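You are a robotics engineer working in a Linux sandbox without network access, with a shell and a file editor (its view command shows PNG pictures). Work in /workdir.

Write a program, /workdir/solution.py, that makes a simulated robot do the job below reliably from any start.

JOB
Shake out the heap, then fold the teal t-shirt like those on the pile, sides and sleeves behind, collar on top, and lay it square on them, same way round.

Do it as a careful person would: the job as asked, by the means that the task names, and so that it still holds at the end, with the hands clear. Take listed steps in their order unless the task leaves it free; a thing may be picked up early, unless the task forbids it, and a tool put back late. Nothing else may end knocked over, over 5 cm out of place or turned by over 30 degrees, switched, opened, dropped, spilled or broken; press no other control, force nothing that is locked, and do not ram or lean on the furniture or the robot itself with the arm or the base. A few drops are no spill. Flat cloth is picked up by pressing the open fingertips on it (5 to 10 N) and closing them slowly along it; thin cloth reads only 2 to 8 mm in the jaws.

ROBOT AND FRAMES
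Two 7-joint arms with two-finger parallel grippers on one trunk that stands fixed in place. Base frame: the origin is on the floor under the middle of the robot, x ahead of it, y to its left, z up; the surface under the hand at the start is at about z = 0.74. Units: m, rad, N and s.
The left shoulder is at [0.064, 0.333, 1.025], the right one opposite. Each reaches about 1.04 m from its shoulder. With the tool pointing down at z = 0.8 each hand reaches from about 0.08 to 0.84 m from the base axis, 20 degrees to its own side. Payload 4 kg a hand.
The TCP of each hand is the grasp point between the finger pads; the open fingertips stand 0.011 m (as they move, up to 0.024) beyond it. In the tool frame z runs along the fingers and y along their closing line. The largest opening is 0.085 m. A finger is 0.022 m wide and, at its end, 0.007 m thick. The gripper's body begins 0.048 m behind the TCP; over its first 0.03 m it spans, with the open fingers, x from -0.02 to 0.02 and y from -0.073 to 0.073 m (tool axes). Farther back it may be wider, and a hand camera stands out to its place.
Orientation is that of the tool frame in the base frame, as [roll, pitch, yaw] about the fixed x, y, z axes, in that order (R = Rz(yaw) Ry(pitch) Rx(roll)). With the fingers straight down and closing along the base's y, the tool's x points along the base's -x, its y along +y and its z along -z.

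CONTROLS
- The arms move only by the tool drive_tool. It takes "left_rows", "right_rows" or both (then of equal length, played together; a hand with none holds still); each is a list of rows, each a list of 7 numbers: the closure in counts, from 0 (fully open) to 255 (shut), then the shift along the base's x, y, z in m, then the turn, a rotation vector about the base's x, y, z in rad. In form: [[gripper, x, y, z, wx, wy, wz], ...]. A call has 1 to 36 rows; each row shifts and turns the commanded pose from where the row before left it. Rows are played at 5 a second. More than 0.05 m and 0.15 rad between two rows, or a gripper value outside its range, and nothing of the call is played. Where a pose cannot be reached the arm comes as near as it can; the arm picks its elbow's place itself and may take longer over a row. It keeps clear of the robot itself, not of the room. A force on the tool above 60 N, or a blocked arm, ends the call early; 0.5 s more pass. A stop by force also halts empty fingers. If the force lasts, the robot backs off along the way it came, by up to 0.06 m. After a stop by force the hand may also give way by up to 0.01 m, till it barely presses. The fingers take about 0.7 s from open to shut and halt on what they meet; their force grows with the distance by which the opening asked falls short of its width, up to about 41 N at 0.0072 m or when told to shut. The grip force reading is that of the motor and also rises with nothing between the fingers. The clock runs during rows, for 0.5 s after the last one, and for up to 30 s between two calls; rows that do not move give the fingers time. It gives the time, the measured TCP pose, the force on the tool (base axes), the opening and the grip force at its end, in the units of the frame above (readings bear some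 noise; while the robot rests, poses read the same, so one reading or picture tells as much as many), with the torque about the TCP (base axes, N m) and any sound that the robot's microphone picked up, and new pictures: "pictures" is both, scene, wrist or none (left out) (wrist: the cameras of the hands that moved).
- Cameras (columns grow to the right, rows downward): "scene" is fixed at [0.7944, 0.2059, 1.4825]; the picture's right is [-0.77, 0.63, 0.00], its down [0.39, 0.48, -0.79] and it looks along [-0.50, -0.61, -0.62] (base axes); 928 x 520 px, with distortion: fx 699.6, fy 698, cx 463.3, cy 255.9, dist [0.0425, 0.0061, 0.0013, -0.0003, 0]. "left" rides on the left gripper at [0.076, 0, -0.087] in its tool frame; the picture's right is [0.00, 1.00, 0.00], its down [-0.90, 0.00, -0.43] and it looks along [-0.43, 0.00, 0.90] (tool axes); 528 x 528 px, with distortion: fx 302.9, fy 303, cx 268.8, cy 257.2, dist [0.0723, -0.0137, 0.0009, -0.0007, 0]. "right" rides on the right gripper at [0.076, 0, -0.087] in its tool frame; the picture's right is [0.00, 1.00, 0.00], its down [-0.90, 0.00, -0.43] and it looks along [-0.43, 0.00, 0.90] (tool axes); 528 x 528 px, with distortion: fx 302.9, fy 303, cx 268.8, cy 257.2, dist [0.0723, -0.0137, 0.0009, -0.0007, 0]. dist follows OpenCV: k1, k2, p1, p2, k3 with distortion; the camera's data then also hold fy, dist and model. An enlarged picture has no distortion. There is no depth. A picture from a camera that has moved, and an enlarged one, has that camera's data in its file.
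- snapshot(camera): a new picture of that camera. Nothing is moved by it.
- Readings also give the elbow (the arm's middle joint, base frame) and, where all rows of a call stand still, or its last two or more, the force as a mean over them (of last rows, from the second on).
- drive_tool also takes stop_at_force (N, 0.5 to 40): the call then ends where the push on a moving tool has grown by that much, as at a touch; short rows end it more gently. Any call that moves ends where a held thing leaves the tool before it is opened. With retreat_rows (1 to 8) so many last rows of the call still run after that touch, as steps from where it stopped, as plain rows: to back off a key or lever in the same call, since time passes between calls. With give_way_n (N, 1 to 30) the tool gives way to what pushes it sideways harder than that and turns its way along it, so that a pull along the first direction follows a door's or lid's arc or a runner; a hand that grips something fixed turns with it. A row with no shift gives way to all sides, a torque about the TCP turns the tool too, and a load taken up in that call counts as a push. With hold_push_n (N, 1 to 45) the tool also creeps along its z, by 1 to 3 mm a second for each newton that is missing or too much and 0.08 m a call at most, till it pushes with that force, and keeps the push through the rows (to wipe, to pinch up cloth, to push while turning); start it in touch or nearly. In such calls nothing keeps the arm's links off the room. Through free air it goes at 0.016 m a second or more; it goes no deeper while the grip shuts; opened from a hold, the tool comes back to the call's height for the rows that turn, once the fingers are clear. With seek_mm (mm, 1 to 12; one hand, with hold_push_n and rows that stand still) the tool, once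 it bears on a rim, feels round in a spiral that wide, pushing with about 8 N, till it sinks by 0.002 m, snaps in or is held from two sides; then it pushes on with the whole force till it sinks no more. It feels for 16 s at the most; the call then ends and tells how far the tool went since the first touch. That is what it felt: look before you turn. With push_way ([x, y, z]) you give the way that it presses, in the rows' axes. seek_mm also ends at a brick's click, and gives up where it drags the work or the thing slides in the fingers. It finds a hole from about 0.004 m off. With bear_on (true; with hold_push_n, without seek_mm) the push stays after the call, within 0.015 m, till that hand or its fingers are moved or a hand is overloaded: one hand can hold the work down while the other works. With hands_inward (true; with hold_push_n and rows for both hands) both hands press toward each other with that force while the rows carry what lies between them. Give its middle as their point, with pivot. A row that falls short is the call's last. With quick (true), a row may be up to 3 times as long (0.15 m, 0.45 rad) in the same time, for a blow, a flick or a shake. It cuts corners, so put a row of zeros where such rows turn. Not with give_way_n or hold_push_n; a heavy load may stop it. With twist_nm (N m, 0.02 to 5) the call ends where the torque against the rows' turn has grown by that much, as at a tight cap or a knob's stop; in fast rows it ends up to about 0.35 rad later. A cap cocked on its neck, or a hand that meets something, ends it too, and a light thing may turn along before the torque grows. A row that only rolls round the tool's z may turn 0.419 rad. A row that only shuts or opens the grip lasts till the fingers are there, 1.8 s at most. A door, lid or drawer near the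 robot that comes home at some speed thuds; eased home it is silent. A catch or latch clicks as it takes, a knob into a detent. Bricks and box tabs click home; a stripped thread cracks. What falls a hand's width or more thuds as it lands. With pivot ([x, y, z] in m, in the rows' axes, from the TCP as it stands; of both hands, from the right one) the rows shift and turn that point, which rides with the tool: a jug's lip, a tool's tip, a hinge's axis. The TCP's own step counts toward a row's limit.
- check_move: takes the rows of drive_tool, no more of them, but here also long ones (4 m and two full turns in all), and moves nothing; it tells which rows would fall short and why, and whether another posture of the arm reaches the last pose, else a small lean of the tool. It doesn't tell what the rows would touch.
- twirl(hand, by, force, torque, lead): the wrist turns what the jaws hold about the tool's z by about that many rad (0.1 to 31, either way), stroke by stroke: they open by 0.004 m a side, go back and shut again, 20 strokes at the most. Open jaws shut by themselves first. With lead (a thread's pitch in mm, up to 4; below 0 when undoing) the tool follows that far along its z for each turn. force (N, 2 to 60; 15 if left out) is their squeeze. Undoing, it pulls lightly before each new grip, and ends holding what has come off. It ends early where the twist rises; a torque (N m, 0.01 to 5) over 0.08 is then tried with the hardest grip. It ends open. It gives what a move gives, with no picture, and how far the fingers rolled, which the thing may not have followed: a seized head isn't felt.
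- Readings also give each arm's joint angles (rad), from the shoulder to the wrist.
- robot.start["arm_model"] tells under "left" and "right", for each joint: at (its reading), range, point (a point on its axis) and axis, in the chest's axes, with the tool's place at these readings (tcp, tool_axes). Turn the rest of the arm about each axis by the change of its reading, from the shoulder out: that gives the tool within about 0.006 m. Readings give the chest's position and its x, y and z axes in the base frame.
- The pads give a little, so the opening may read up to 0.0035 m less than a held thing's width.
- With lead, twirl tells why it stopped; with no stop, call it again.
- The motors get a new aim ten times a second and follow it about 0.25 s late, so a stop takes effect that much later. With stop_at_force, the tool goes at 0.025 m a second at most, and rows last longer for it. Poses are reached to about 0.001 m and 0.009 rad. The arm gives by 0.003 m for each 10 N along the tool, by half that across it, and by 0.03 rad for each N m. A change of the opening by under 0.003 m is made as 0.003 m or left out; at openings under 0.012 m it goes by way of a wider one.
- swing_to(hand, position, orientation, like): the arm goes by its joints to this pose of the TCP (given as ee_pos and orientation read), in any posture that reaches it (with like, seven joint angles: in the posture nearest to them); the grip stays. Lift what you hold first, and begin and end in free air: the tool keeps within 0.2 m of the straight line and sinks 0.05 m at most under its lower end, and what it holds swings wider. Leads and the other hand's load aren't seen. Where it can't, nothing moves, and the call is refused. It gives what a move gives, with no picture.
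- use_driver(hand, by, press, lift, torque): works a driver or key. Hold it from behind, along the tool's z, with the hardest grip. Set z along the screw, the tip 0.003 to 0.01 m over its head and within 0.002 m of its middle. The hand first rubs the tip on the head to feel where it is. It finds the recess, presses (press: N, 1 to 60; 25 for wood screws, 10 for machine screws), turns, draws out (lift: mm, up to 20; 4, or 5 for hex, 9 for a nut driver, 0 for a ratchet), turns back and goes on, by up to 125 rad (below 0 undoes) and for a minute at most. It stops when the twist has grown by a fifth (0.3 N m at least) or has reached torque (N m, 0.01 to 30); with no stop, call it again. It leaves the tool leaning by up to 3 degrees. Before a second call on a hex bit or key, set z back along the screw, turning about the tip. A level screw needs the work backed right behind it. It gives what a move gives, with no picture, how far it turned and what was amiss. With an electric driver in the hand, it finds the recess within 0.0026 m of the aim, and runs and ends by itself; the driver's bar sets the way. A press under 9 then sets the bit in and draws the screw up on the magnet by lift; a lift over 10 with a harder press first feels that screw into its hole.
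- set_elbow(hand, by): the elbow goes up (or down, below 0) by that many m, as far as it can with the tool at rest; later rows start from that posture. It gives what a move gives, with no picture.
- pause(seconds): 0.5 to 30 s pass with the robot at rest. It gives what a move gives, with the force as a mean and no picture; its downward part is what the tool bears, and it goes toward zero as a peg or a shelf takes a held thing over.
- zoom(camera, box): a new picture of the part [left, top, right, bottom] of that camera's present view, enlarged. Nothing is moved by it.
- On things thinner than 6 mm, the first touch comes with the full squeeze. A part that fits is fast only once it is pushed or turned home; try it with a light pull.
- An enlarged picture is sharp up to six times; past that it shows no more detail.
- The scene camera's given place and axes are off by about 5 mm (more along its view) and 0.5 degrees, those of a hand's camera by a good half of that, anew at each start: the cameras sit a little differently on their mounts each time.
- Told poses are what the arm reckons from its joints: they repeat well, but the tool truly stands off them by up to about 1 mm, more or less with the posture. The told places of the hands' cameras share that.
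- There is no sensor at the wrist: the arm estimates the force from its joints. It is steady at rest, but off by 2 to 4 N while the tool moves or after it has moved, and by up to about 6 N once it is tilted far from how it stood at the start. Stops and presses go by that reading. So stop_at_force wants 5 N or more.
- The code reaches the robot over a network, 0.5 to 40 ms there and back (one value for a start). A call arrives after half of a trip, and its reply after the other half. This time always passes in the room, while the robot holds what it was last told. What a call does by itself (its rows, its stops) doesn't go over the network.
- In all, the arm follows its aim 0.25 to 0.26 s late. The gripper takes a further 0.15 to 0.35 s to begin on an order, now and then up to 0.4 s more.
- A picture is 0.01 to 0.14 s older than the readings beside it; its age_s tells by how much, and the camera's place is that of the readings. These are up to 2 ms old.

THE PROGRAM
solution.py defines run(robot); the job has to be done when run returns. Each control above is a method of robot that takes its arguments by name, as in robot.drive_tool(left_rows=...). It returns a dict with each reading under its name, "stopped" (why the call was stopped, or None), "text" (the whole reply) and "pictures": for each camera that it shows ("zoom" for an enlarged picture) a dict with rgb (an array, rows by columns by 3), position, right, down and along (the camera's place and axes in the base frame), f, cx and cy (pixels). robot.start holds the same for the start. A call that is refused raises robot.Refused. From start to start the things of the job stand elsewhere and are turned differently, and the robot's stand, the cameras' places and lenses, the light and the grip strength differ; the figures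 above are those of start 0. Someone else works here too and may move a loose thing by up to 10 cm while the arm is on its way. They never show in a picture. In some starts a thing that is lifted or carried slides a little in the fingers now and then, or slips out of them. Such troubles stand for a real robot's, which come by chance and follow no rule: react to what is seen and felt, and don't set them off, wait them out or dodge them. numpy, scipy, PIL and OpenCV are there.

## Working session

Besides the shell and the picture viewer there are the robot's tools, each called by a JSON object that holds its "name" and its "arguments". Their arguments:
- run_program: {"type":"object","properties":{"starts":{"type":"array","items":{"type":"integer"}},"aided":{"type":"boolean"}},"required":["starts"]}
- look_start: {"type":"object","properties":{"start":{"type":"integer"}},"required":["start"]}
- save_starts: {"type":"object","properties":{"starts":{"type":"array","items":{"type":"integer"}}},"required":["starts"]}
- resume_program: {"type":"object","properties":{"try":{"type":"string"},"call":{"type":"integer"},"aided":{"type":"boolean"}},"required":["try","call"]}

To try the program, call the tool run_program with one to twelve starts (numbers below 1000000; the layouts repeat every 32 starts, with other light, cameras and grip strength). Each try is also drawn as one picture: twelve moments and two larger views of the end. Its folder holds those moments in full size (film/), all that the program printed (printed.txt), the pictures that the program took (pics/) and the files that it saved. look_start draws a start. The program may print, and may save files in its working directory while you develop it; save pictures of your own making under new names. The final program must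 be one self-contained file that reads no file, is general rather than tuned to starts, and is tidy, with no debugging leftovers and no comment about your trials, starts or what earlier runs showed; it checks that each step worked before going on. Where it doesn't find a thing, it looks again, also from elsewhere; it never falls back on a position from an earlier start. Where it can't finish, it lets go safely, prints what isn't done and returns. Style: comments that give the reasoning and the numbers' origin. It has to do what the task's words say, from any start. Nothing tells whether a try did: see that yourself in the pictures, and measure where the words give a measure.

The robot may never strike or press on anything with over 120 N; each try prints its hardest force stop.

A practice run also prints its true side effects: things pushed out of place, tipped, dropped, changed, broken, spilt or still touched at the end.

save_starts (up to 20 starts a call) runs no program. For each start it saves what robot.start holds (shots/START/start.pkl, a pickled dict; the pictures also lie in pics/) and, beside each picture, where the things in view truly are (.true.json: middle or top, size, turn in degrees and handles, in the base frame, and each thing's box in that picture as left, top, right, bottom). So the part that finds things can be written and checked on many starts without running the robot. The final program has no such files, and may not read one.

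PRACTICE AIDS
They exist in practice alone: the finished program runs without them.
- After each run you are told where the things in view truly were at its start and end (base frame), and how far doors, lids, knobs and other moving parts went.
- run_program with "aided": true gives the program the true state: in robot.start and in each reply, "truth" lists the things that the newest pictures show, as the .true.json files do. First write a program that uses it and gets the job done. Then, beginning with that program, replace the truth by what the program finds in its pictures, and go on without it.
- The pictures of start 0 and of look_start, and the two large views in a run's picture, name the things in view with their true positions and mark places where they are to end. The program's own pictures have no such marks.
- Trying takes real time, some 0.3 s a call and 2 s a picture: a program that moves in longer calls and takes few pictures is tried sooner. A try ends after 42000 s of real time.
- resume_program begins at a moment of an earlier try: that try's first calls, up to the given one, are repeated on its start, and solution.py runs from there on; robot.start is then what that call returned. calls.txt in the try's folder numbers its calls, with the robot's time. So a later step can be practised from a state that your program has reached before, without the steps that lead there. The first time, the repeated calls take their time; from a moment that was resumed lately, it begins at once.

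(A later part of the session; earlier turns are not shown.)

View /workdir/v/a.png

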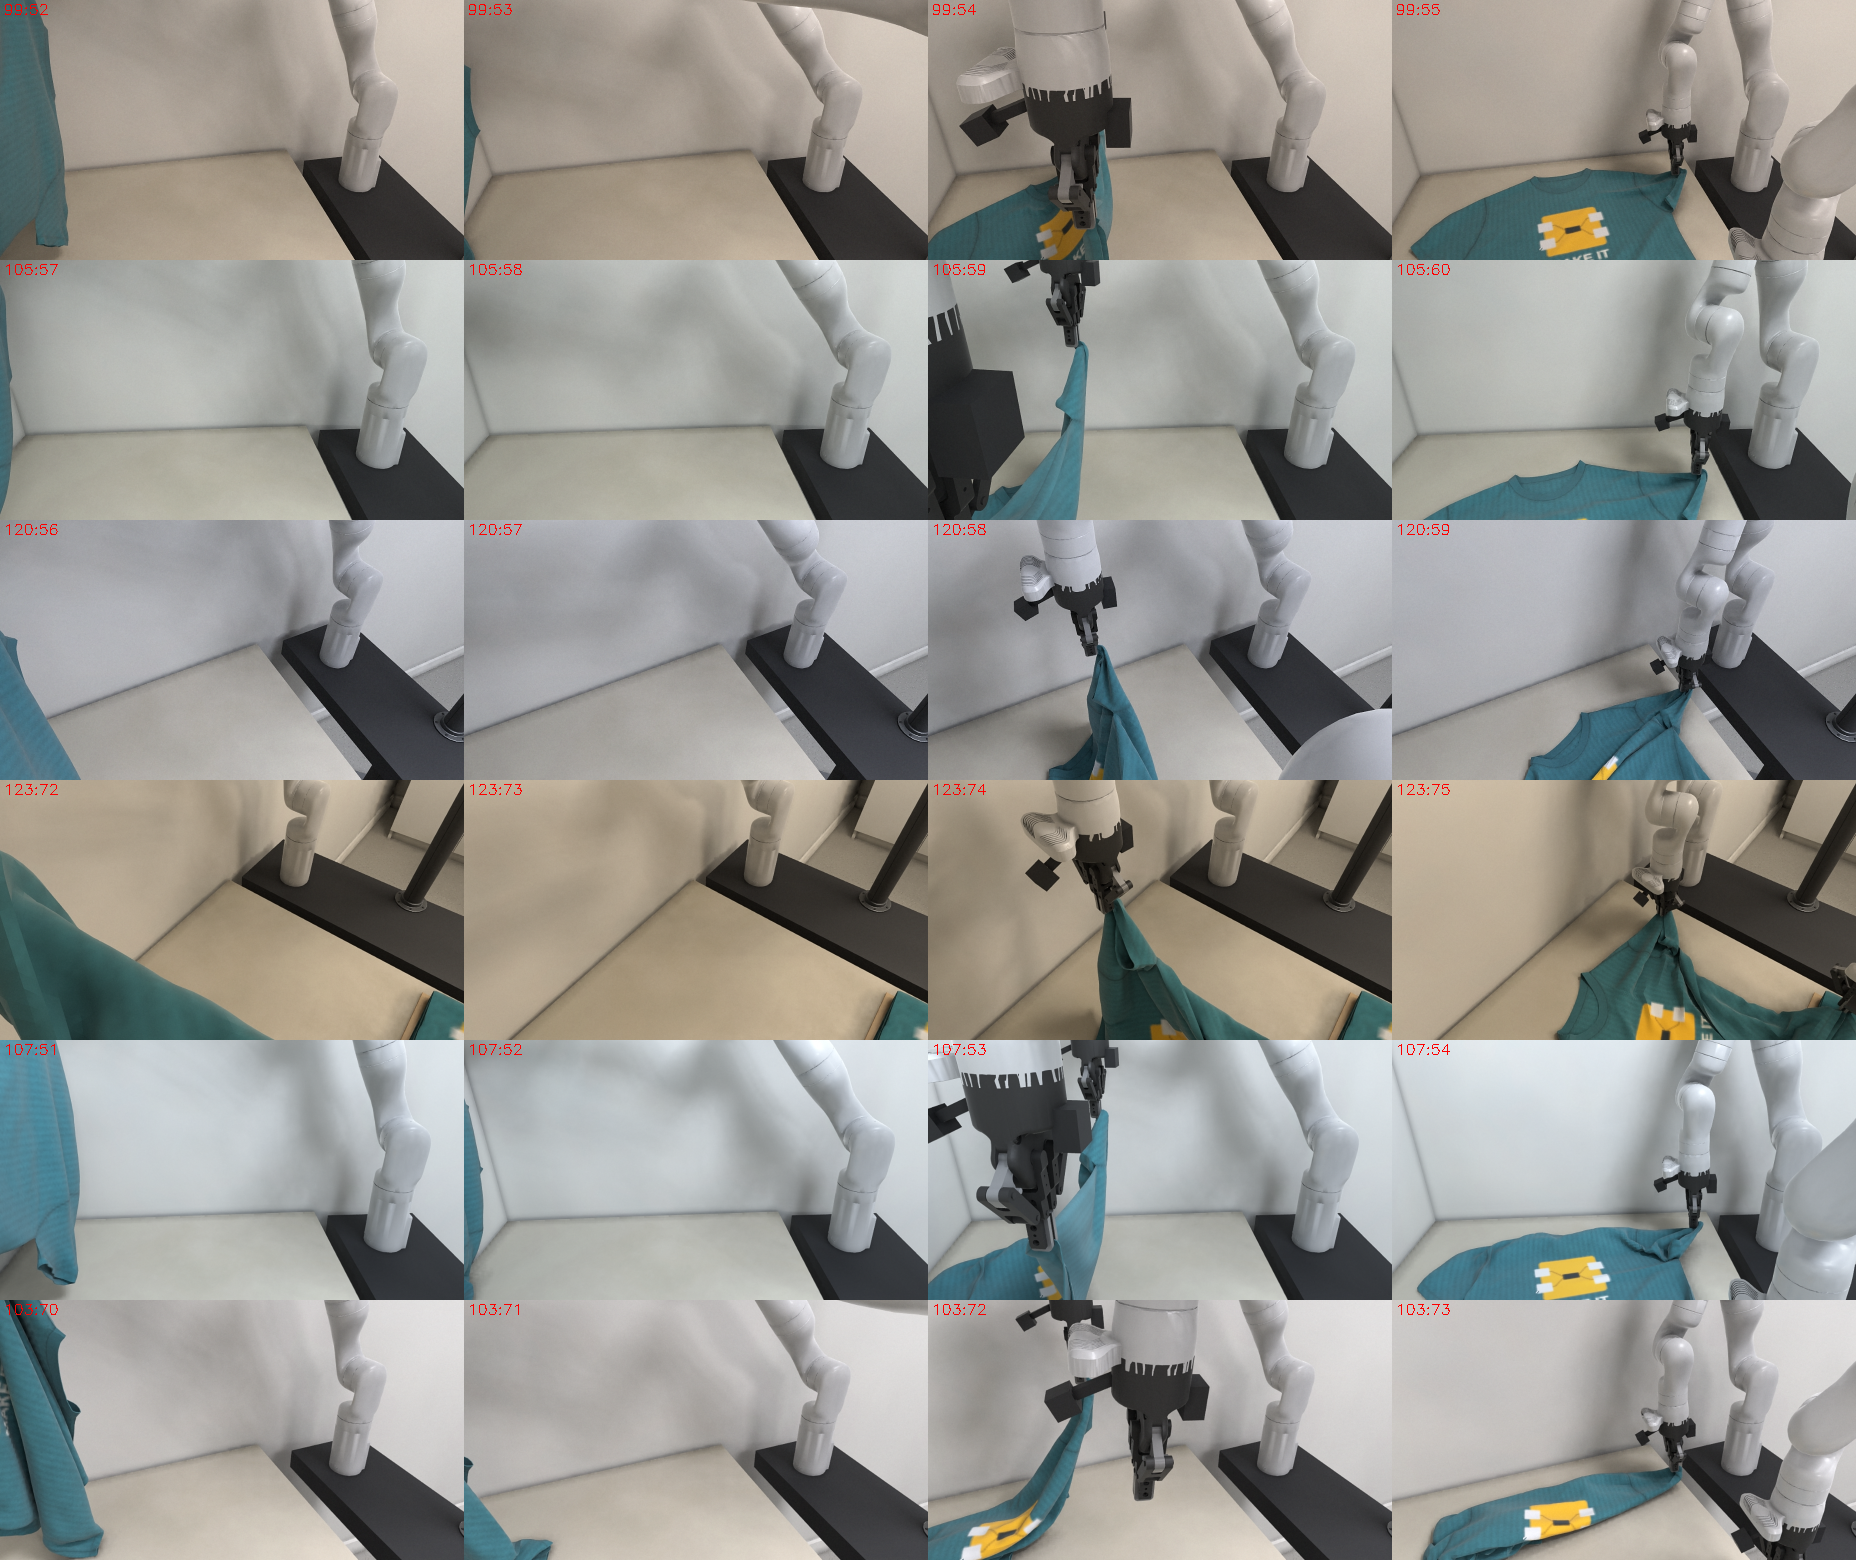

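```bash
cd /workdir; sed -n 1,420p fold.py
```

```text
"""Shake out a heaped t-shirt, fold it like those on the pile and lay it on them.

Opening.  Whatever point of a shirt is held, the cloth that hangs lowest is a hem
corner or a sleeve, and from either of those it is the other one across the
diagonal.  So the hands take the lowest tip in turn; the tip is first trailed onto
the table, where one picture gives its place.  Laid down from the diagonal, the shirt
shows the sleeve above the held hem corner, and from those two it hangs flat.

Folding.  Cloth that is lifted along a line falls into a fold on that line.  The
shirt is lifted by the cross fold, which puts the hem behind, and then by one side
fold, which puts that side and sleeve behind.  The other side goes under as the shirt
is lowered onto the pile in a zigzag.

Whenever the hands are empty they look at the shirt from above, and what they see
decides the next step, so a step that fails is done again from wherever it left off.

Lengths are in m and angles in degrees.  A garment's own axes are x towards its collar
and y to the left of that, seen from above.
"""
import time

import cv2
import numpy as np
from scipy.optimize import least_squares
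from scipy.spatial.transform import Rotation

HANDS = ('left', 'right')
OTHER = {'left': 'right', 'right': 'left'}
TABLE = 0.74
PILE_TOP = TABLE + 0.044        # a board of 0.006 and two shirts of 0.019 each

# The arm's links, from its model.  Poses are planned for the fingertips, where the
# cloth leaves the hand; they stand 0.011 to 0.024 beyond the TCP.
UPPER_ARM, FOREARM, WRIST_TO_TCP, TCP_TO_TIP = 0.42, 0.314, 0.309, 0.022
WIDE = 0.085
MOST_ROWS = 11                  # short calls, so that a lost grip is noticed soon
EMPTY = 0.0008                  # shut jaws read 0, one layer of jersey 0.0012


def mirrored(half):
    half = np.array(half, float)
    return np.vstack([half, half[::-1] * [1, -1]])


# Outlines measured in pictures from above, with the middle of the print as origin.
HEM, SEAM, COLLAR = -0.405, 0.23, 0.252
CROSS_FOLD, SIDE_FOLD = -0.105, 0.137
FOLD_EDGE = CROSS_FOLD - 0.012  # the loop of a fold bulges past the line that was held
SHOULDER = (0.202, 0.222)
NECK = [(0.235, 0.085), (COLLAR, 0.072), (0.238, 0.04)]
SLEEVE_TIP = (0.085, 0.36)
SLEEVE = [(-0.03, SEAM), (-0.048, 0.278), SLEEVE_TIP]
SHIRT = mirrored([(HEM, SEAM), *SLEEVE, SHOULDER, *NECK])
NECKLINE = mirrored([(0.222, 0.14), *NECK])
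FOLDED = mirrored([(-0.109, 0.138), (0.216, 0.138), (0.228, 0.085), (0.242, 0.072), (0.23, 0.04)])
PRINT_AREA = 0.0141             # its yellow part, in square metres
DIAGONAL = 0.77                 # from a hem corner to the far sleeve
FROM_COLLAR = 0.71              # from one side of the collar to the far hem corner
FROM_INSIDE = 0.56              # from a point within the outline to the farthest corner, roughly

# A hanging corner stands out of the pleats above it by only 0.015 to 0.03, and a finger is 0.022 wide.
TIP_INSET = 0.01
# Openings for a pinch: the wider, the more layers it gathers.
TIP_OPENING, SEAM_OPENING, FOLD_OPENING = 0.035, 0.05, 0.055
PUSH = 9                        # N, within the 5 to 10 that pick up flat cloth
# Hem corner and sleeve tip are 0.51 apart, less what both grips take up.  Pulled wider the armpit
# opens and throws a ridge across the chest; held closer the collar end flops over.
SIDE_SPAN = 0.46
# A hanging shirt lands about this far behind the hands, so they go that much past a fold.
OVERLAY = 0.05
# The collar's direction when spread (as the held side lies along y) and when halved.
SPREAD_TURN, HALVED_TURN = -75, -20
TIME_ALLOWED = 42000            # s of real time, after which a try is ended


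class Setback(Exception):
    """A step did not work; the job goes on from whatever state that leaves."""


def band(back, front, half_width):
    """A rectangle across the garment."""
    return mirrored([(back, half_width), (front, half_width)])


def heading(angle):
    return np.array([np.cos(np.radians(angle)), np.sin(np.radians(angle))])


def bearing(vector):
    return np.degrees(np.arctan2(vector[1], vector[0]))


def wrapped(angle):
    return (angle + 180) % 360 - 180


def placed(pose, points):
    """Points in a garment's own axes, for the garment at pose (x, y, angle)."""
    c, s = heading(pose[2])
    return np.asarray(points, float) @ [[c, s], [-s, c]] + pose[:2]


def own(pose, points):
    """The inverse of placed."""
    c, s = heading(pose[2])
    return (np.asarray(points, float) - pose[:2]) @ [[c, -s], [s, c]]


# ------------------------------------------------------------------------ vision

CELL = 0.0025
ORIGIN = np.array([0.1, -0.85])
GRID = np.stack(np.meshgrid(np.arange(400), np.arange(600), indexing='ij'), -1) * CELL + ORIGIN


def project(picture, points):
    """The pixels of base frame points."""
    p = points - np.asarray(picture['position'])
    depth = p @ picture['along']
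    x, y = (p @ picture[axis] / np.maximum(depth, 1e-3) for axis in ('right', 'down'))
    x, y = np.clip(x, -1.6, 1.6), np.clip(y, -1.6, 1.6)     # the lens model ends there
    k1, k2, p1, p2, k3 = picture.get('dist', np.zeros(5))
    r2 = x * x + y * y
    gain = 1 + r2 * (k1 + r2 * (k2 + r2 * k3))
    u = (x * gain + 2 * p1 * x * y + p2 * (r2 + 2 * x * x)) * picture['f'] + picture['cx']
    v = (y * gain + 2 * p2 * x * y + p1 * (r2 + 2 * y * y)) * picture.get('fy', picture['f']) + picture['cy']
    return u.astype(np.float32), v.astype(np.float32)


def disc(radius):
    return cv2.getStructuringElement(cv2.MORPH_ELLIPSE, (2 * round(radius / CELL) + 1,) * 2)


def area_of(outline, margin=0.0):
    """The cells that an outline covers, grown or shrunk by a margin."""
    cells = np.zeros(GRID.shape[:2], np.uint8)
    corners = (np.asarray(outline) - ORIGIN)[:, ::-1] / CELL
    cv2.fillPoly(cells, [np.round(corners).astype(np.int32)], 1)
    return (cv2.dilate if margin > 0 else cv2.erode)(cells, disc(abs(margin))) > 0


def blobs(cells, least):
    """The connected parts of at least that area, the largest first."""
    count, labels, stats, _ = cv2.connectedComponentsWithStats(cells.astype(np.uint8))
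    sizes = stats[:, cv2.CC_STAT_AREA] * CELL ** 2
    return [labels == i for i in sorted(range(1, count), key=lambda i: -sizes[i]) if sizes[i] >= least]


def sample(image, points):
    """Values of a map at points between its cells."""
    at = np.clip((np.asarray(points) - ORIGIN) / CELL, 0, np.array(image.shape) - 1.001)
    i, j = at.astype(int).T
    a, b = (at % 1).T
    return ((image[i, j] * (1 - b) + image[i, j + 1] * b) * (1 - a)
            + (image[i + 1, j] * (1 - b) + image[i + 1, j + 1] * b) * a)


def along_edges(outline, step=0.008):
    return np.vstack([np.linspace(a, b, max(1, round(np.linalg.norm(b - a) / step)), endpoint=False)
                      for a, b in zip(outline, np.roll(outline, -1, 0))])


def is_teal(rgb):
    """Red over the other two is 0.45 to 0.7 in the teal cloth, over 0.85 elsewhere."""
    red, others = rgb[..., 0], (rgb[..., 1] + rgb[..., 2]) / 2
    return (red < 0.78 * others) & (others > red + 8)


def dark_lines(rgb):
    """Where plain cloth is 8 % darker than the 0.012 around it.  The knit's stripes make only 3 %."""
    plain = cv2.erode(is_teal(rgb).astype(np.float32), disc(0.0075))
    light = np.log(rgb[..., 1] + rgb[..., 2]) * plain
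    fine, broad = (cv2.GaussianBlur(light, (0, 0), cells) / (cv2.GaussianBlur(plain, (0, 0), cells) + 1e-6)
                   for cells in (1, 5))
    return (fine - broad) * plain < -0.08


class Photo:
    """A picture from an open hand, with what is needed to leave the robot out of it."""

    def __init__(self, picture, other_arm):
        self.picture = picture
        self.eye = np.asarray(picture['position'])
        self.other_arm = other_arm      # as balls: (middle, radius)
        rgb = cv2.GaussianBlur(np.asarray(picture['rgb'], np.float32), (0, 0), 0.8) + 1
        v, u = np.indices(rgb.shape[:2])
        u, v = (u - picture['cx']) / picture['f'], (v - picture['cy']) / picture['f']
        # The open fingers reach into the picture's lower corners, the palm into its bottom.
        clear = ~((v > 0.11) & (abs(u) > 0.31) | (v > 0.55))
        self.clear = clear.astype(np.uint8)
        # Table and walls are near grey, so they give the colour cast.
        grey = clear & (rgb.min(2) > 0.62 * rgb.max(2)) & (rgb.min(2) > 60)
        cast = np.median(rgb[grey], 0) if grey.sum() > 2000 else np.ones(3)
        self.rgb = rgb / (cast / cast.mean()).astype(np.float32)


class TopView:
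    """The photos merged into a map of the level plane at one height."""

    def __init__(self, photos, height):
        plane = np.dstack([GRID, np.full(GRID.shape[:2], height)])
        best = np.zeros(GRID.shape[:2])
        self.rgb = np.ones(plane.shape, np.float32)
        self.creases = np.zeros(best.shape, bool)
        for photo in photos:
            u, v = project(photo.picture, plane)
            ray = plane - photo.eye
            ray /= np.linalg.norm(ray, axis=2, keepdims=True)
            # The steepest view counts, since it shifts raised cloth the least.
            steep = -ray[..., 2] * cv2.remap(photo.clear, u, v, cv2.INTER_NEAREST)
            for middle, radius in photo.other_arm:
                offset = middle - photo.eye
                steep[ray @ offset > np.sqrt(max(offset @ offset - radius ** 2, 0))] = 0
            seen = cv2.remap(photo.rgb, u, v, cv2.INTER_LINEAR, borderMode=cv2.BORDER_REPLICATE)
            self.rgb[steep > best] = seen[steep > best]
            self.creases[steep > best] = dark_lines(seen)[steep > best]
            best = np.maximum(best, steep)
        self.known = best > 0.5
        red, green, blue = self.rgb.transpose(2, 0, 1)
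        teal = cv2.morphologyEx((self.known & is_teal(self.rgb)).astype(np.uint8), cv2.MORPH_OPEN, disc(CELL)) > 0
        # Yellow with cloth round it is the print; the white parts of that are holes to fill.
        yellow = self.known & (blue < 0.66 * green) & (red > green) & (red > 60)
        self.print = np.zeros_like(teal)
        for blob in blobs(yellow, 0.0004):
            rim = (cv2.dilate(blob.astype(np.uint8), disc(0.015)) > 0) & ~blob & self.known
            if teal[rim].mean() > 0.3:
                self.print |= blob
        cloth = cv2.morphologyEx((teal | self.print).astype(np.uint8), cv2.MORPH_CLOSE, disc(0.005))
        contours, _ = cv2.findContours(cloth, cv2.RETR_EXTERNAL, cv2.CHAIN_APPROX_SIMPLE)
        self.cloth = (cv2.drawContours(cloth, contours, -1, 1, -1) > 0) & self.known

    def hide(self, cells):
        self.known = self.known & ~cells
        self.cloth = self.cloth & ~cells
        self.print = self.print & ~cells
        return self

    def matcher(self, outline):
        """A function that tells for a pose which points of an outline are in view, and how far from an edge."""
        bare = cv2.dilate((self.known & ~self.cloth).astype(np.uint8), disc(CELL)) > 0
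        gap = cv2.distanceTransform((~(self.cloth & bare)).astype(np.uint8), cv2.DIST_L2, 5) * CELL
        known = cv2.erode(self.known.astype(np.uint8), disc(0.005)).astype(np.float32)
        points = along_edges(outline)
        return lambda pose: [sample(image, placed(np.asarray(pose), points)) for image in (known, gap)]

    def agreement(self, outline, pose, within=0.008, match=None):
        """The share of an outline that lies on the cloth's edges.  What can't be seen counts a little against it."""
        seen, gap = (match or self.matcher(outline))(pose)
        return (seen * np.clip(1.5 - gap / within, 0, 1)).sum() / (seen.sum() + 15)

    def fit(self, outline, guesses):
        """The pose that lays an outline on the cloth's edges, and its agreement."""
        match = self.matcher(outline)
        pose = np.array(max(guesses, key=lambda guess: self.agreement(outline, guess, 0.02, match)), float)
        for scale in (0.015, 0.004):
            seen = match(pose)[0] > 0.5
            if seen.sum() > 10:
                pose = least_squares(lambda p: match(p)[1][seen], pose, loss='cauchy', f_scale=scale,
                                     x_scale=[0.01, 0.01, 3], max_nfev=40).x
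        return pose, self.agreement(outline, pose, match=match)

    def search(self, outline):
        """For each turn of an outline, the place where it covers the most cloth and the least table."""
        coarse = 4
        votes = np.where(self.cloth, 1, -1).astype(np.float32) * self.known
        votes = cv2.resize(votes, None, fx=1 / coarse, fy=1 / coarse, interpolation=cv2.INTER_AREA)
        reach = int(np.linalg.norm(outline, axis=1).max() / (coarse * CELL)) + 1
        found = []
        for angle in range(-180, 180, 5):
            stencil = np.zeros((2 * reach + 1,) * 2, np.float32)
            corners = placed(np.array([0, 0, angle]), outline)[:, ::-1] / (coarse * CELL) + reach
            cv2.fillPoly(stencil, [np.round(corners).astype(np.int32)], 1)
            score = cv2.filter2D(votes, -1, stencil, borderType=cv2.BORDER_CONSTANT)
            cell = np.array(np.unravel_index(score.argmax(), score.shape))
            found.append((score.max(), [*(ORIGIN + (cell * coarse + (coarse - 1) / 2) * CELL), angle]))
        found.sort(key=lambda entry: -entry[0])
        return [pose for score, pose in found if score >= 0.9 * found[0][0]] or [found[0][1]]

    def prints(self, turn):
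        """The poses of the prints that show nearly whole.  A print is square, so its angle is the one nearest turn."""
        poses = []
        for blob in blobs(cv2.morphologyEx(self.print.astype(np.uint8), cv2.MORPH_CLOSE, disc(0.005)), 0.85 * PRINT_AREA):
            square = GRID[area_of(cv2.convexHull(GRID[blob].astype(np.float32))[:, 0])]
            # Raised to the fourth power, the corners all point one way.
            corners = (((square - square.mean(0)) @ [1, 1j]) ** 4).sum()
            poses.append(np.append(square.mean(0), turn + wrapped(np.angle(-corners, deg=True) - 4 * turn) / 4))
        return poses

    def collar(self, pose):
        """The collar's middle in the shirt's own axes, if its edge shows intact.  An intact neckline
        agrees with the outline by 0.74 or more, a rumpled one by 0.65 or less."""
        guesses = [(*placed(pose, (x, y)), pose[2]) for x in np.linspace(-0.03, 0.015, 4)
                   for y in np.linspace(-0.04, 0.04, 9)]
        # There and back again makes a closed outline of the open line.
        fitted, agreement = self.fit(np.vstack([NECKLINE, NECKLINE[-2:0:-1]]), guesses)
        print(f'collar {own(pose, placed(fitted, (NECK[-1][0], 0))).round(3)} {agreement:.2f}')  # DEV
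        return own(pose, placed(fitted, (NECK[-1][0], 0))) if agreement > 0.7 else None

    def clearance(self):
        """How far each cell lies from bare table."""
        return cv2.distanceTransform((self.cloth | ~self.known).astype(np.uint8), cv2.DIST_L2, 5) * CELL

    def share(self, cells, outline):
        """The share of the visible area inside an outline that these cells take up."""
        inside = area_of(outline, -0.008) & self.known
        return cells[inside].sum() / max(inside.sum(), 1)

    def covered(self, outline):
        return self.share(self.cloth, outline)

    def creased(self, outline):
        return self.share(self.creases, outline)

    def extent(self, start, angle):
        """How far the cloth reaches from a point in a direction, looking no farther than 0.3."""
        steps = np.arange(0, 0.3, CELL / 2)
        return steps[sample(self.cloth, start + np.outer(steps, heading(angle))) > 0.5].max(initial=0)


def find_pile(photos, before):
    """The pose of the pile's top shirt.  Where it is hidden or has not clearly moved, the pose from before."""
    view = TopView(photos, PILE_TOP)
    for pose in view.prints(0):
        # The print gives the pose, since the lower shirt blurs the outline; that tells where the collar is.
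        agreement, pose = max((view.agreement(FOLDED, pose + [0, 0, turn], 0.012), (*pose[:2], pose[2] + turn))
                              for turn in (0, 90, 180, -90))
        whole = view.known[area_of(placed(pose, band(-0.075, 0.075, 0.075)))].all()
        moved = before is None or (np.hypot(*(pose - before)[:2]) < 0.13
                                   and agreement > view.agreement(FOLDED, before, 0.012) + 0.04)
        if whole and moved and agreement > 0.6:
            return np.array(pose)
    return before


def find_wall(photo, pile):
    """The y of the wall on the right: the longest straight step in colour that runs along x."""
    view = TopView([photo], TABLE)
    view.hide(cv2.dilate(view.cloth.astype(np.uint8), disc(0.03)) > 0)
    colour = cv2.GaussianBlur(np.log(view.rgb), (0, 0), 1)
    usable = cv2.erode(view.known.astype(np.uint8), disc(0.015)) > 0
    usable &= (abs(GRID[..., 0] - pile[0] - 0.25) < 0.3) & (abs(GRID[..., 1] - pile[1] + 0.7) < 0.17)
    # Shadows change the brightness gradually and leave the tint, so the tint weighs more.
    step = np.roll(colour, 2, 1) - np.roll(colour, -2, 1)
    step = np.dstack([step.mean(2), 4 * (step[..., 0] - step[..., 2])]) * usable[..., None]
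    strength = np.linalg.norm(step.sum(0), axis=1) / (usable.sum(0) + 30)
    return GRID[0, strength.argmax(), 1] if strength.max() > 0.04 else None


# ------------------------------------------------------------------------ motion

def spot(xy, z, yaw, tilt=0.0):
    """A waypoint: the fingertips' place, the camera's side, and the outward tilt that is wanted."""
    return np.array([xy[0], xy[1], z, yaw, tilt], float)


class Arms:
    """Moves the hands along waypoints and watches what they hold."""

    def __init__(self, robot):
        self.robot = robot
        self.state = dict(robot.start)
        chest = np.array(self.state['chest position'])
        self.shoulder = {hand: chest + self.state['arm_model'][hand]['point'][1] for hand in HANDS}
        self.opening = dict.fromkeys(HANDS, WIDE)
        self.holding = set()
        self.at = {}

    def call(self, name, **arguments):
        try:
            reply = getattr(self.robot, name)(**arguments)
        except self.robot.Refused as refusal:
            reply = dict(self.robot.pause(seconds=0.5), stopped=f'refused: {refusal}')
        self.state.update(reply)
        return reply

    def tcp(self, hand):
        return np.array(self.state[hand + '_ee_pos']), Rotation.from_euler('xyz', self.state[hand + '_orientation'])

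    def tip(self, hand):
        position, turn = self.tcp(hand)
        return position + turn.apply([0, 0, TCP_TO_TIP])

    def outward(self, hand, xy):
        return bearing(np.asarray(xy) - self.shoulder[hand][:2])

    def facing(self, hand, xy, z, tilt=0.0):
        """A waypoint with the camera on the far side, where the wrist is in the middle of its range."""
        return spot(xy, z, self.outward(hand, xy), tilt)

    def pose(self, hand, point):
        """The TCP pose for a waypoint.  The tool tilts in the arm's plane, as little as the joints allow."""
        offset = point[:3] - self.shoulder[hand]
        tilt = np.radians(np.arange(-25, 95, 0.25))
        out = np.hypot(*offset[:2]) - (WRIST_TO_TCP + TCP_TO_TIP) * np.sin(tilt)
        up = offset[2] + (WRIST_TO_TCP + TCP_TO_TIP) * np.cos(tilt)
        span = np.hypot(out, up)
        forearm = np.arctan2(out, up) + np.arccos(
            np.clip((span ** 2 + FOREARM ** 2 - UPPER_ARM ** 2) / (2 * span * FOREARM), -1, 1))
        # The elbow allows spans from 0.24 to 0.73 and the wrist bends by 2.04 rad; keep some reserve.
        beyond = (np.maximum(span - 0.70, 0) + np.maximum(0.26 - span, 0)
                  + 0.2 * np.maximum(np.pi - tilt - forearm - 1.92, 0))
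        tilt = tilt[np.argmin(100 * beyond + abs(tilt - np.radians(point[4])))]
        axis = np.append(heading(bearing(offset) - 90), 0)
        turn = Rotation.from_rotvec(axis * tilt) * Rotation.from_euler('xz', [180, point[3]], degrees=True)
        return point[:3] - turn.apply([0, 0, TCP_TO_TIP]), turn

    def row(self, hand, shift=(0, 0, 0), turn=(0, 0, 0)):
        return [float(value) for value in (255 * max(1 - self.opening[hand] / WIDE, 0), *shift, *turn)]

    def rows(self, hand, points):
        """The rows that lead from where the hand stands through these waypoints."""
        poses = [self.tcp(hand)] + [self.pose(hand, point) for point in points]
        return [self.row(hand, q - p, (s * r.inv()).as_rotvec()) for (p, r), (q, s) in zip(poses, poses[1:])]

    def drive(self, rows, **options):
        return self.call('drive_tool', **{hand + '_rows': rows[hand] for hand in rows}, **options)

    def check_hold(self):
        lost = {hand for hand in self.holding if self.state[hand + '_width'] < EMPTY}
        self.holding -= lost
```

```bash
cd /workdir; sed -n 420,780p fold.py
```

```text
        self.holding -= lost
        if lost:
            raise Setback('no cloth in the %s hand' % ' and '.join(sorted(lost)))

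    def move(self, paths, speed=0.25):
        """Take each hand through its waypoints; the hands reach their nth waypoints together."""
        track = {hand: [self.at[hand]] for hand in paths}
        for leg in range(max(map(len, paths.values()))):
            ends = {hand: (track[hand][-1], path[min(leg, len(path) - 1)]) for hand, path in paths.items()}
            length = max(np.linalg.norm((b - a)[:3]) for a, b in ends.values())
            for count in range(int(length / (0.2 * speed) + 1), 80):
                points = {hand: np.linspace(a, b, count + 1) for hand, (a, b) in ends.items()}
                turns = [Rotation.concatenate([self.pose(hand, p)[1] for p in points[hand]]) for hand in paths]
                if max((turn[1:] * turn[:-1].inv()).magnitude().max() for turn in turns) < 0.28:
                    break
            for hand in paths:
                track[hand] += list(points[hand][1:])
        done, last, stops = 0, len(track[hand]) - 1, 0
        while done < last:
            upto = done + int(np.ceil((last - done) / np.ceil((last - done) / MOST_ROWS)))
            rows = {hand: self.rows(hand, track[hand][done + 1:upto + 1]) for hand in paths}
            steps = np.vstack(list(rows.values()))
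            quick = (np.linalg.norm(steps[:, 1:4], axis=1).max() > 0.0499
                     or np.linalg.norm(steps[:, 4:], axis=1).max() > 0.1499)
            stopped = self.drive(rows, quick=bool(quick))['stopped']
            misses = [sum(np.linalg.norm(track[hand][i][:3] - self.tip(hand)) for hand in paths)
                      for i in range(done + 1, upto + 1)]
            # A row that can't be reached also ends a call, without counting as a stop.
            stopped = stopped or misses[-1] > 0.03 and 'a hand fell short of its aim'
            done = done + 1 + int(np.argmin(misses)) if stopped else upto
            stops += bool(stopped)
            for hand in paths:
                self.at[hand] = np.append(self.tip(hand), track[hand][done][3:]) if stopped else track[hand][done]
            self.check_hold()
            if stopped and (stops > 3 or 'force' in stopped or 'block' in stopped):
                raise Setback(stopped)

    def still(self, hands, rows=1, **options):
        """Open the fingers or press, with no shift of the hands' own."""
        self.drive({hand: [self.row(hand)] * rows for hand in hands}, **options)

    def open(self, hands, opening=WIDE):
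        """The fingers open with the next rows."""
        self.opening.update(dict.fromkeys(hands, opening))
        self.holding -= set(hands)

    def close(self, hands, opening, reached, **options):
        """Close the fingers towards an opening.  Tells whether they got within reached, without a stop.

        A row that only works the grip waits for the fingers to come to rest, which in soft cloth can
        take so long that the controller breaks the call off.  Rows that quiver by 0.0012 don't wait.
        """
        self.opening.update(dict.fromkeys(hands, opening))
        rows = {hand: [self.row(hand, (0.0012, 0, 0)), self.row(hand, (-0.0012, 0, 0))] * 3 for hand in hands}
        for _ in range(3):
            if self.drive(rows, **options)['stopped']:
                return False
            if max(self.state[hand + '_width'] for hand in hands) < reached:
                return True
        return False

    def shut(self, hands):
        """Shut the fingers and check that they hold cloth, of which a thick wad reads 0.009."""
        for _ in range(2):
            if self.close(hands, 0, 0.011):
                break
        self.holding |= set(hands)
        self.check_hold()

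    def pinch(self, targets, opening, unsure=0.0):
        """Pick up flat cloth: press the open fingertips on it at the targets and close them along it.

        Where something may stand higher than the targets, by unsure, the hands feel their way down.
        """
        self.opening.update(dict.fromkeys(targets, opening))
        paths = {}
        for hand, point in targets.items():
            # The fingertips draw back as they open, and tilted ones touch with an edge first.
            slant = np.linalg.norm(self.pose(hand, point)[1].apply([0, 0, 1])[:2])
            gap = 0.0105 - 0.013 * (opening / WIDE) ** 2 + 0.011 * slant + unsure
            paths[hand] = [point + [0, 0, gap + height, 0, 0] for height in (0.08, 0.04, 0.012, 0)]
        self.move(paths, 0.4)
        if unsure:
            depths = np.linspace(0, unsure, int(unsure / 0.02) + 2)[1:]
            self.drive({hand: self.rows(hand, [path[-1] - [0, 0, depth, 0, 0] for depth in depths])
                        for hand, path in paths.items()}, stop_at_force=7)
        press = dict(hold_push_n=PUSH, push_way=[0, 0, -1])
        for _ in range(8):
            self.still(targets, 4, **press)
            if min(self.state[hand + '_contact_force'][2] for hand in targets) < PUSH - 3.5:
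                continue
            # The push is kept down to 0.013, since to a smaller opening the jaws go by way of a wider one.
            if self.close(targets, 0.013, 0.017, **press):
                break
            # Fingers that stick and slip read as a dropped thing; press again from where they stand.
            self.opening.update({hand: max(self.state[hand + '_width'], 0.013) for hand in targets})
        else:
            raise Setback('the fingers found nothing to press on')
        for hand in targets:
            self.at[hand] = np.append(self.tip(hand), self.at[hand][3:])
        self.shut(targets)

    def release(self, hands):
        """Open only a little, so that the fingers don't push the cloth about, and rise."""
        self.open(hands, 0.035)
        self.still(hands)
        self.move({hand: [self.at[hand] + [0, 0, 0.1, 0, 0]] for hand in hands})

    def shake(self, hands):
        stroke = np.array([0, 0, 0.1, 0, 0])
        self.move({hand: [self.at[hand] - stroke, self.at[hand]] * 2 + [self.at[hand]] * 2 for hand in hands}, 0.55)

    def photo(self, hand, picture=None):
        other = OTHER[hand]
        tcp, turn = self.tcp(other)
        joints = [self.shoulder[other], np.array(self.state[other + '_elbow']),
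                  tcp - turn.apply([0, 0, WRIST_TO_TCP]), tcp - turn.apply([0, 0, 0.02])]
        balls = [(point, 0.06) for a, b in zip(joints, joints[1:]) for point in np.linspace(a, b, 10)]
        balls += [(tcp + turn.apply(place), 0.05) for place in ([0.08, 0, -0.11], [0, 0.04, -0.06], [0, -0.04, -0.06])]
        return Photo(picture or self.call('snapshot', camera=hand)['pictures'][hand], balls)

    def swing(self, hand, point, inward=0.0):
        """Go by the joints into the working posture: elbow up, or turned inward by so many rad.

        Rows let the elbow drift, by 0.1 sideways when the hand makes half a turn.
        """
        position, turn = self.pose(hand, point)
        self.call('swing_to', hand=hand, position=position.tolist(), orientation=turn.as_euler('xyz').tolist(),
                  like=[inward, 0.3, inward, 1.2, 0, 1.2, 0])
        self.at[hand] = np.append(self.tip(hand), point[3:])

    def unpark(self, points):
        """From the start posture, which has the cameras on the near side, to the working one."""
        rows = {}
        for hand, y in zip(HANDS, (0.15, -0.26)):
            # Half a turn swings the camera past the hand's right, so first get clear of the wall.
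            shift = (np.array([0.45, y, 1.15]) - self.tcp(hand)[0]) / 8
            rows[hand] = [self.row(hand, shift)] * 8
        self.drive(rows, quick=True)
        for hand, point in points.items():
            self.swing(hand, point)


# ----------------------------------------------------------------------- the job

class Job:
    def __init__(self, robot):
        self.arms = Arms(robot)
        self.began = time.monotonic()
        self.photos = []
        self.pile = None        # pose of the print on the pile's top shirt
        self.wall = None        # y of the wall
        self.right = None       # y where the working strip ends on the wall's side
        self.near = None        # x where it ends on the robot's side
        self.hang = DIAGONAL    # how far the shirt is expected to hang from the hand that holds it
        self.lays = 0           # how often it has been spread since it was shaken out
        self.setbacks = 0       # in a row
        self.on_pile = False

    def time_used(self):
        return (time.monotonic() - self.began) / TIME_ALLOWED

    # -- looking

    def lookouts(self):
        """Both cameras about 0.65 above the table, one over the pile and one over the strip beside it."""
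        left, right = (0.5, 0.2), (0.53, -0.25)
        if self.right is not None:
            left, right = (max(self.pile[0] + 0.05, 0.42), self.pile[1]), (0.53, self.right + 0.26)
        return {'left': spot(left, 1.25, 0, 15), 'right': spot(right, 1.28, 0, 17)}

    def look(self):
        arms = self.arms
        arms.open(HANDS)
        # Outward first: rising close to the shoulder would throw the elbow round.
        arms.move({hand: [spot(lookout, min(arms.at[hand][2] + 0.15, lookout[2]), 0, 5)]
                   for hand, lookout in self.lookouts().items()}, 0.45)
        for hand, lookout in self.lookouts().items():
            arms.swing(hand, lookout)
        self.take_photos()

    def take_photos(self):
        self.photos = [self.arms.photo(hand) for hand in HANDS]

    def survey(self):
        """Find the pile and the wall, which bound the strip of table that is free to work on."""
        arms = self.arms
        arms.unpark(self.lookouts())
        for xy in (None, (0.42, 0.05), (0.42, 0.35), (0.62, 0.2)):
            if xy:
                arms.move({'left': [spot(xy, 1.2, 0, 15)]}, 0.4)
            self.take_photos()
            self.pile = find_pile(self.photos, None)
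            if self.pile is not None:
                break
        else:
            raise LookupError('the pile of folded shirts was not found')
        wall = find_wall(self.photos[1], self.pile)
        # If it isn't seen, allow no more room than the shirt needs.
        self.wall = self.pile[1] - 0.66 if wall is None else wall
        # Farther from the pile than 0.70 the left arm could not help.
        self.right = max(self.wall, self.pile[1] - 0.70)
        # The pile stands at the table's edge, and the hands come no nearer than 0.26.
        self.near = max(0.26, self.pile[0] - 0.17)

    def pile_area(self, margin):
        """The pile with its board and the shirt below, which stand out by up to 0.015."""
        return area_of(placed(self.pile, band(-0.12, 0.27, 0.153)), margin)

    def by_pile(self, xy, margin):
        return sample(self.pile_area(margin), [xy])[0] > 0.5

    def shirt_view(self, photos, height=TABLE + 0.004):
        """The map without the pile, which has the shirt's colour, and with the shirt as its only cloth."""
        view = TopView(photos, height).hide(self.pile_area(0.015))
        # Seen at a slant, the pile's top also hides or mimics cloth beside it.
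        corners = np.c_[placed(self.pile, band(-0.12, 0.26, 0.15)), np.full(4, PILE_TOP)]
        for photo in photos:
            stretch = (photo.eye[2] - height) / (photo.eye[2] - PILE_TOP)
            view.hide(area_of((photo.eye + (corners - photo.eye) * stretch)[:, :2], 0.005))
        parts = blobs(view.cloth, 0.004)
        if not parts:
            raise Setback('the shirt is not in view')
        return view.hide(view.cloth & ~parts[0])

    def find_shirt(self):
        """The map of the shirt, or None if it lies on the pile."""
        for shift in (None, (0.17, 0.1), (-0.08, 0.15)):
            if shift:
                self.arms.move({hand: [lookout + [*shift, 0, 0, 0]] for hand, lookout in self.lookouts().items()}, 0.4)
                self.photos += [self.arms.photo(hand) for hand in HANDS]
            try:
                return self.shirt_view(self.photos)
            except Setback:
                pass
        if not self.flaw():
            raise LookupError('the shirt is nowhere on the table')

    def pinchable(self, view, margin):
        """The points of cloth, that far from its edge, where the open fingers have room and table under them."""
        room = ~self.pile_area(0.025) & (GRID[..., 1] > self.wall + 0.085) & (GRID[..., 0] > self.near)
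        points = GRID[view.cloth & room & (view.clearance() > margin)]
        if not len(points):
            raise Setback('no part of the shirt can be pinched')
        return points

    def nearest(self, view, xy, margin):
        points = self.pinchable(view, margin)
        return points[np.linalg.norm(points - xy, axis=1).argmin()]

    def tip_hold(self, view, direction, inset):
        """The point that far inside the tip of cloth that reaches farthest in a direction."""
        points = GRID[cv2.morphologyEx(view.cloth.astype(np.uint8), cv2.MORPH_OPEN, disc(CELL)) > 0]
        tip = points[np.argmax(points @ direction)]
        # Half-way round a small arc about the tip lies the middle of the cloth behind it.
        arc = points[abs(np.linalg.norm(points - tip, axis=1) - 0.02) < CELL]
        return self.nearest(view, tip + inset * heading(bearing(arc.mean(0) - tip if len(arc) else -direction)), 0)

    # -- taking hold

    def pinch(self, targets, opening):
        """Near the pile a finger might come down on its edge."""
        near_pile = any(self.by_pile(point[:2], 0.05) for point in targets.values())
        self.arms.pinch(targets, opening, PILE_TOP - TABLE if near_pile else 0)

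    def take_tip(self, hand, direction, watch):
        """Look from watch and pinch the tip that reaches farthest in a direction; after a miss, a little deeper."""
        arms = self.arms
        for misses in range(3):
            arms.open([hand])
            if np.linalg.norm(arms.at[hand] - watch) > 0.01:
                arms.move({hand: [watch]}, 0.4)
            xy = self.tip_hold(self.shirt_view([arms.photo(hand)], TABLE + 0.006), direction, TIP_INSET + 0.01 * misses)
            if OTHER[hand] in arms.holding and np.linalg.norm(xy - arms.at[OTHER[hand]][:2]) < 0.19:
                raise Setback('the tip lies too close to the hand that holds the shirt')
            try:
                return self.pinch({hand: arms.facing(hand, xy, TABLE)}, TIP_OPENING + 0.008 * misses)
            except Setback:
                if misses == 2:
                    raise

    def waiting(self):
        """Where each hand is out of the other's way."""
        return {'left': [spot((0.5, self.pile[1] + 0.08), 1.15, -30, 15)],
                'right': [spot((0.68, self.right + 0.11), 1.15, 0, 15)]}

    def grasp(self):
        """The right hand takes the shirt from the table, however it lies."""
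        arms = self.arms

        def thickest(view):
            # The open hand is 0.073 wide on either side.
            depth = view.clearance() * view.cloth * np.where(GRID[..., 1] < self.wall + 0.11, 1e-3, 1)
            return np.maximum(GRID[depth > 0.9 * depth.max()].mean(0), [0.3, self.wall + 0.11])

        view = self.shirt_view(self.photos, TABLE + 0.06)
        if view.cloth.sum() * CELL ** 2 < 0.06:
            # Look again from close by, since the heap may have been moved meanwhile.
            arms.move({**self.waiting(), 'right': [arms.facing('right', thickest(view), 1.02, 20)]}, 0.4)
            xy = thickest(self.shirt_view([arms.photo('right')], TABLE + 0.06))
            # So small a heap stands about 0.14 high: shut the fingers in its top layers.
            arms.move({'right': [arms.facing('right', xy, TABLE + height) for height in (0.18, 0.08)]}, 0.3)
            try:
                self.hang = FROM_INSIDE
                return arms.shut(['right'])
            except Setback:
                self.look()
        # A shirt that lies loose is taken by the part that stands out most, so that one corner hangs lowest.
        view = self.shirt_view(self.photos)
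        points, middle = self.pinchable(view, 0.01), GRID[view.cloth].mean(0)
        reach = np.linalg.norm(points - arms.shoulder['right'][:2], axis=1)
        xy = points[np.argmax(np.linalg.norm(points - middle, axis=1) - 3 * np.maximum(reach - 0.88, 0))]
        watch = arms.facing('right', np.maximum(xy - [0.05, 0], [0.42, self.wall + 0.12]), 1.05, 15)
        arms.move({**self.waiting(), 'right': [watch]}, 0.4)
        self.hang = DIAGONAL
        self.take_tip('right', heading(bearing(xy - middle)), watch)

    def take_back(self, xy, hang):
        """The right hand takes hold of a shirt that is folded amiss, on the table or on the pile."""
        arms = self.arms
        arms.move({'left': [spot((0.5, self.pile[1] + 0.25), 1.2, -10, 15)],
                   'right': [arms.facing('right', xy - [0.1, 0.15], 1.05)]}, 0.4)
        self.hang = hang
        # A shirt on the pile stands up to 0.06 high.
        z = PILE_TOP - 0.01 if self.by_pile(xy, 0) else TABLE
        arms.pinch({'right': arms.facing('right', xy, z)}, TIP_OPENING, 0.07)
        self.on_pile = False

    def take_collar(self, pose):
        """No other layer lies under the collar, and from its left side the shaking out ends face up.
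        After a miss the hand goes farther in."""
        self.take_back(placed(pose, (0.215 - 0.025 * self.setbacks, 0.06)), FROM_COLLAR)

    def take_off_pile(self):
        poses = TopView(self.photos[:1], PILE_TOP + 0.015).prints(self.pile[2])
        if poses:
            self.take_collar(poses[0])
        else:
            self.take_back(placed(self.pile, (0.07, 0)), FROM_INSIDE)

    # -- shaking out

    def trail(self, holder):
        """Shake the shirt and trail it onto the table; the other hand takes the tip that hung lowest.
        Tells whether the two hands now hold the ends of a diagonal."""
        arms, taker = self.arms, OTHER[holder]
        # Each arm draws away from the robot and off to its own side, which leaves the tip free.
        x, y, angle = {'left': (0.47, 0.34, 27), 'right': (0.53, 0.47, -44)}[holder]
        start, way = np.array([x, self.right + y]), heading(angle)
        arms.open([taker])
        arms.move({taker: self.waiting()[taker],
                   holder: [arms.facing(holder, (arms.at[holder][:2] + start) / 2, 1.15, 20)]}, 0.4)
        arms.move({holder: [arms.facing(holder, start, TABLE + max(self.hang, 0.66) + 0.08)]}, 0.4)
        arms.shake([holder])
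        # The tip must touch down moving, or the cloth would settle on top of it.  Friction then holds
        # the trailing cloth in a catenary, so the hand goes on sideways farther than down.
        path = [arms.facing(holder, start + distance * way, TABLE + max(self.hang - drop, 0.1))
                for distance, drop in ((0.02, -0.03), (0.2, 0.07), (0.48, 0.32))]
        watch = arms.facing(taker, start + 0.09 * way, 1.05, 20)
        arms.move({holder: path, taker: [arms.at[taker]] * 2 + [watch]})
        # If the shirt was too short to reach the table, the next trail has to go lower.
```

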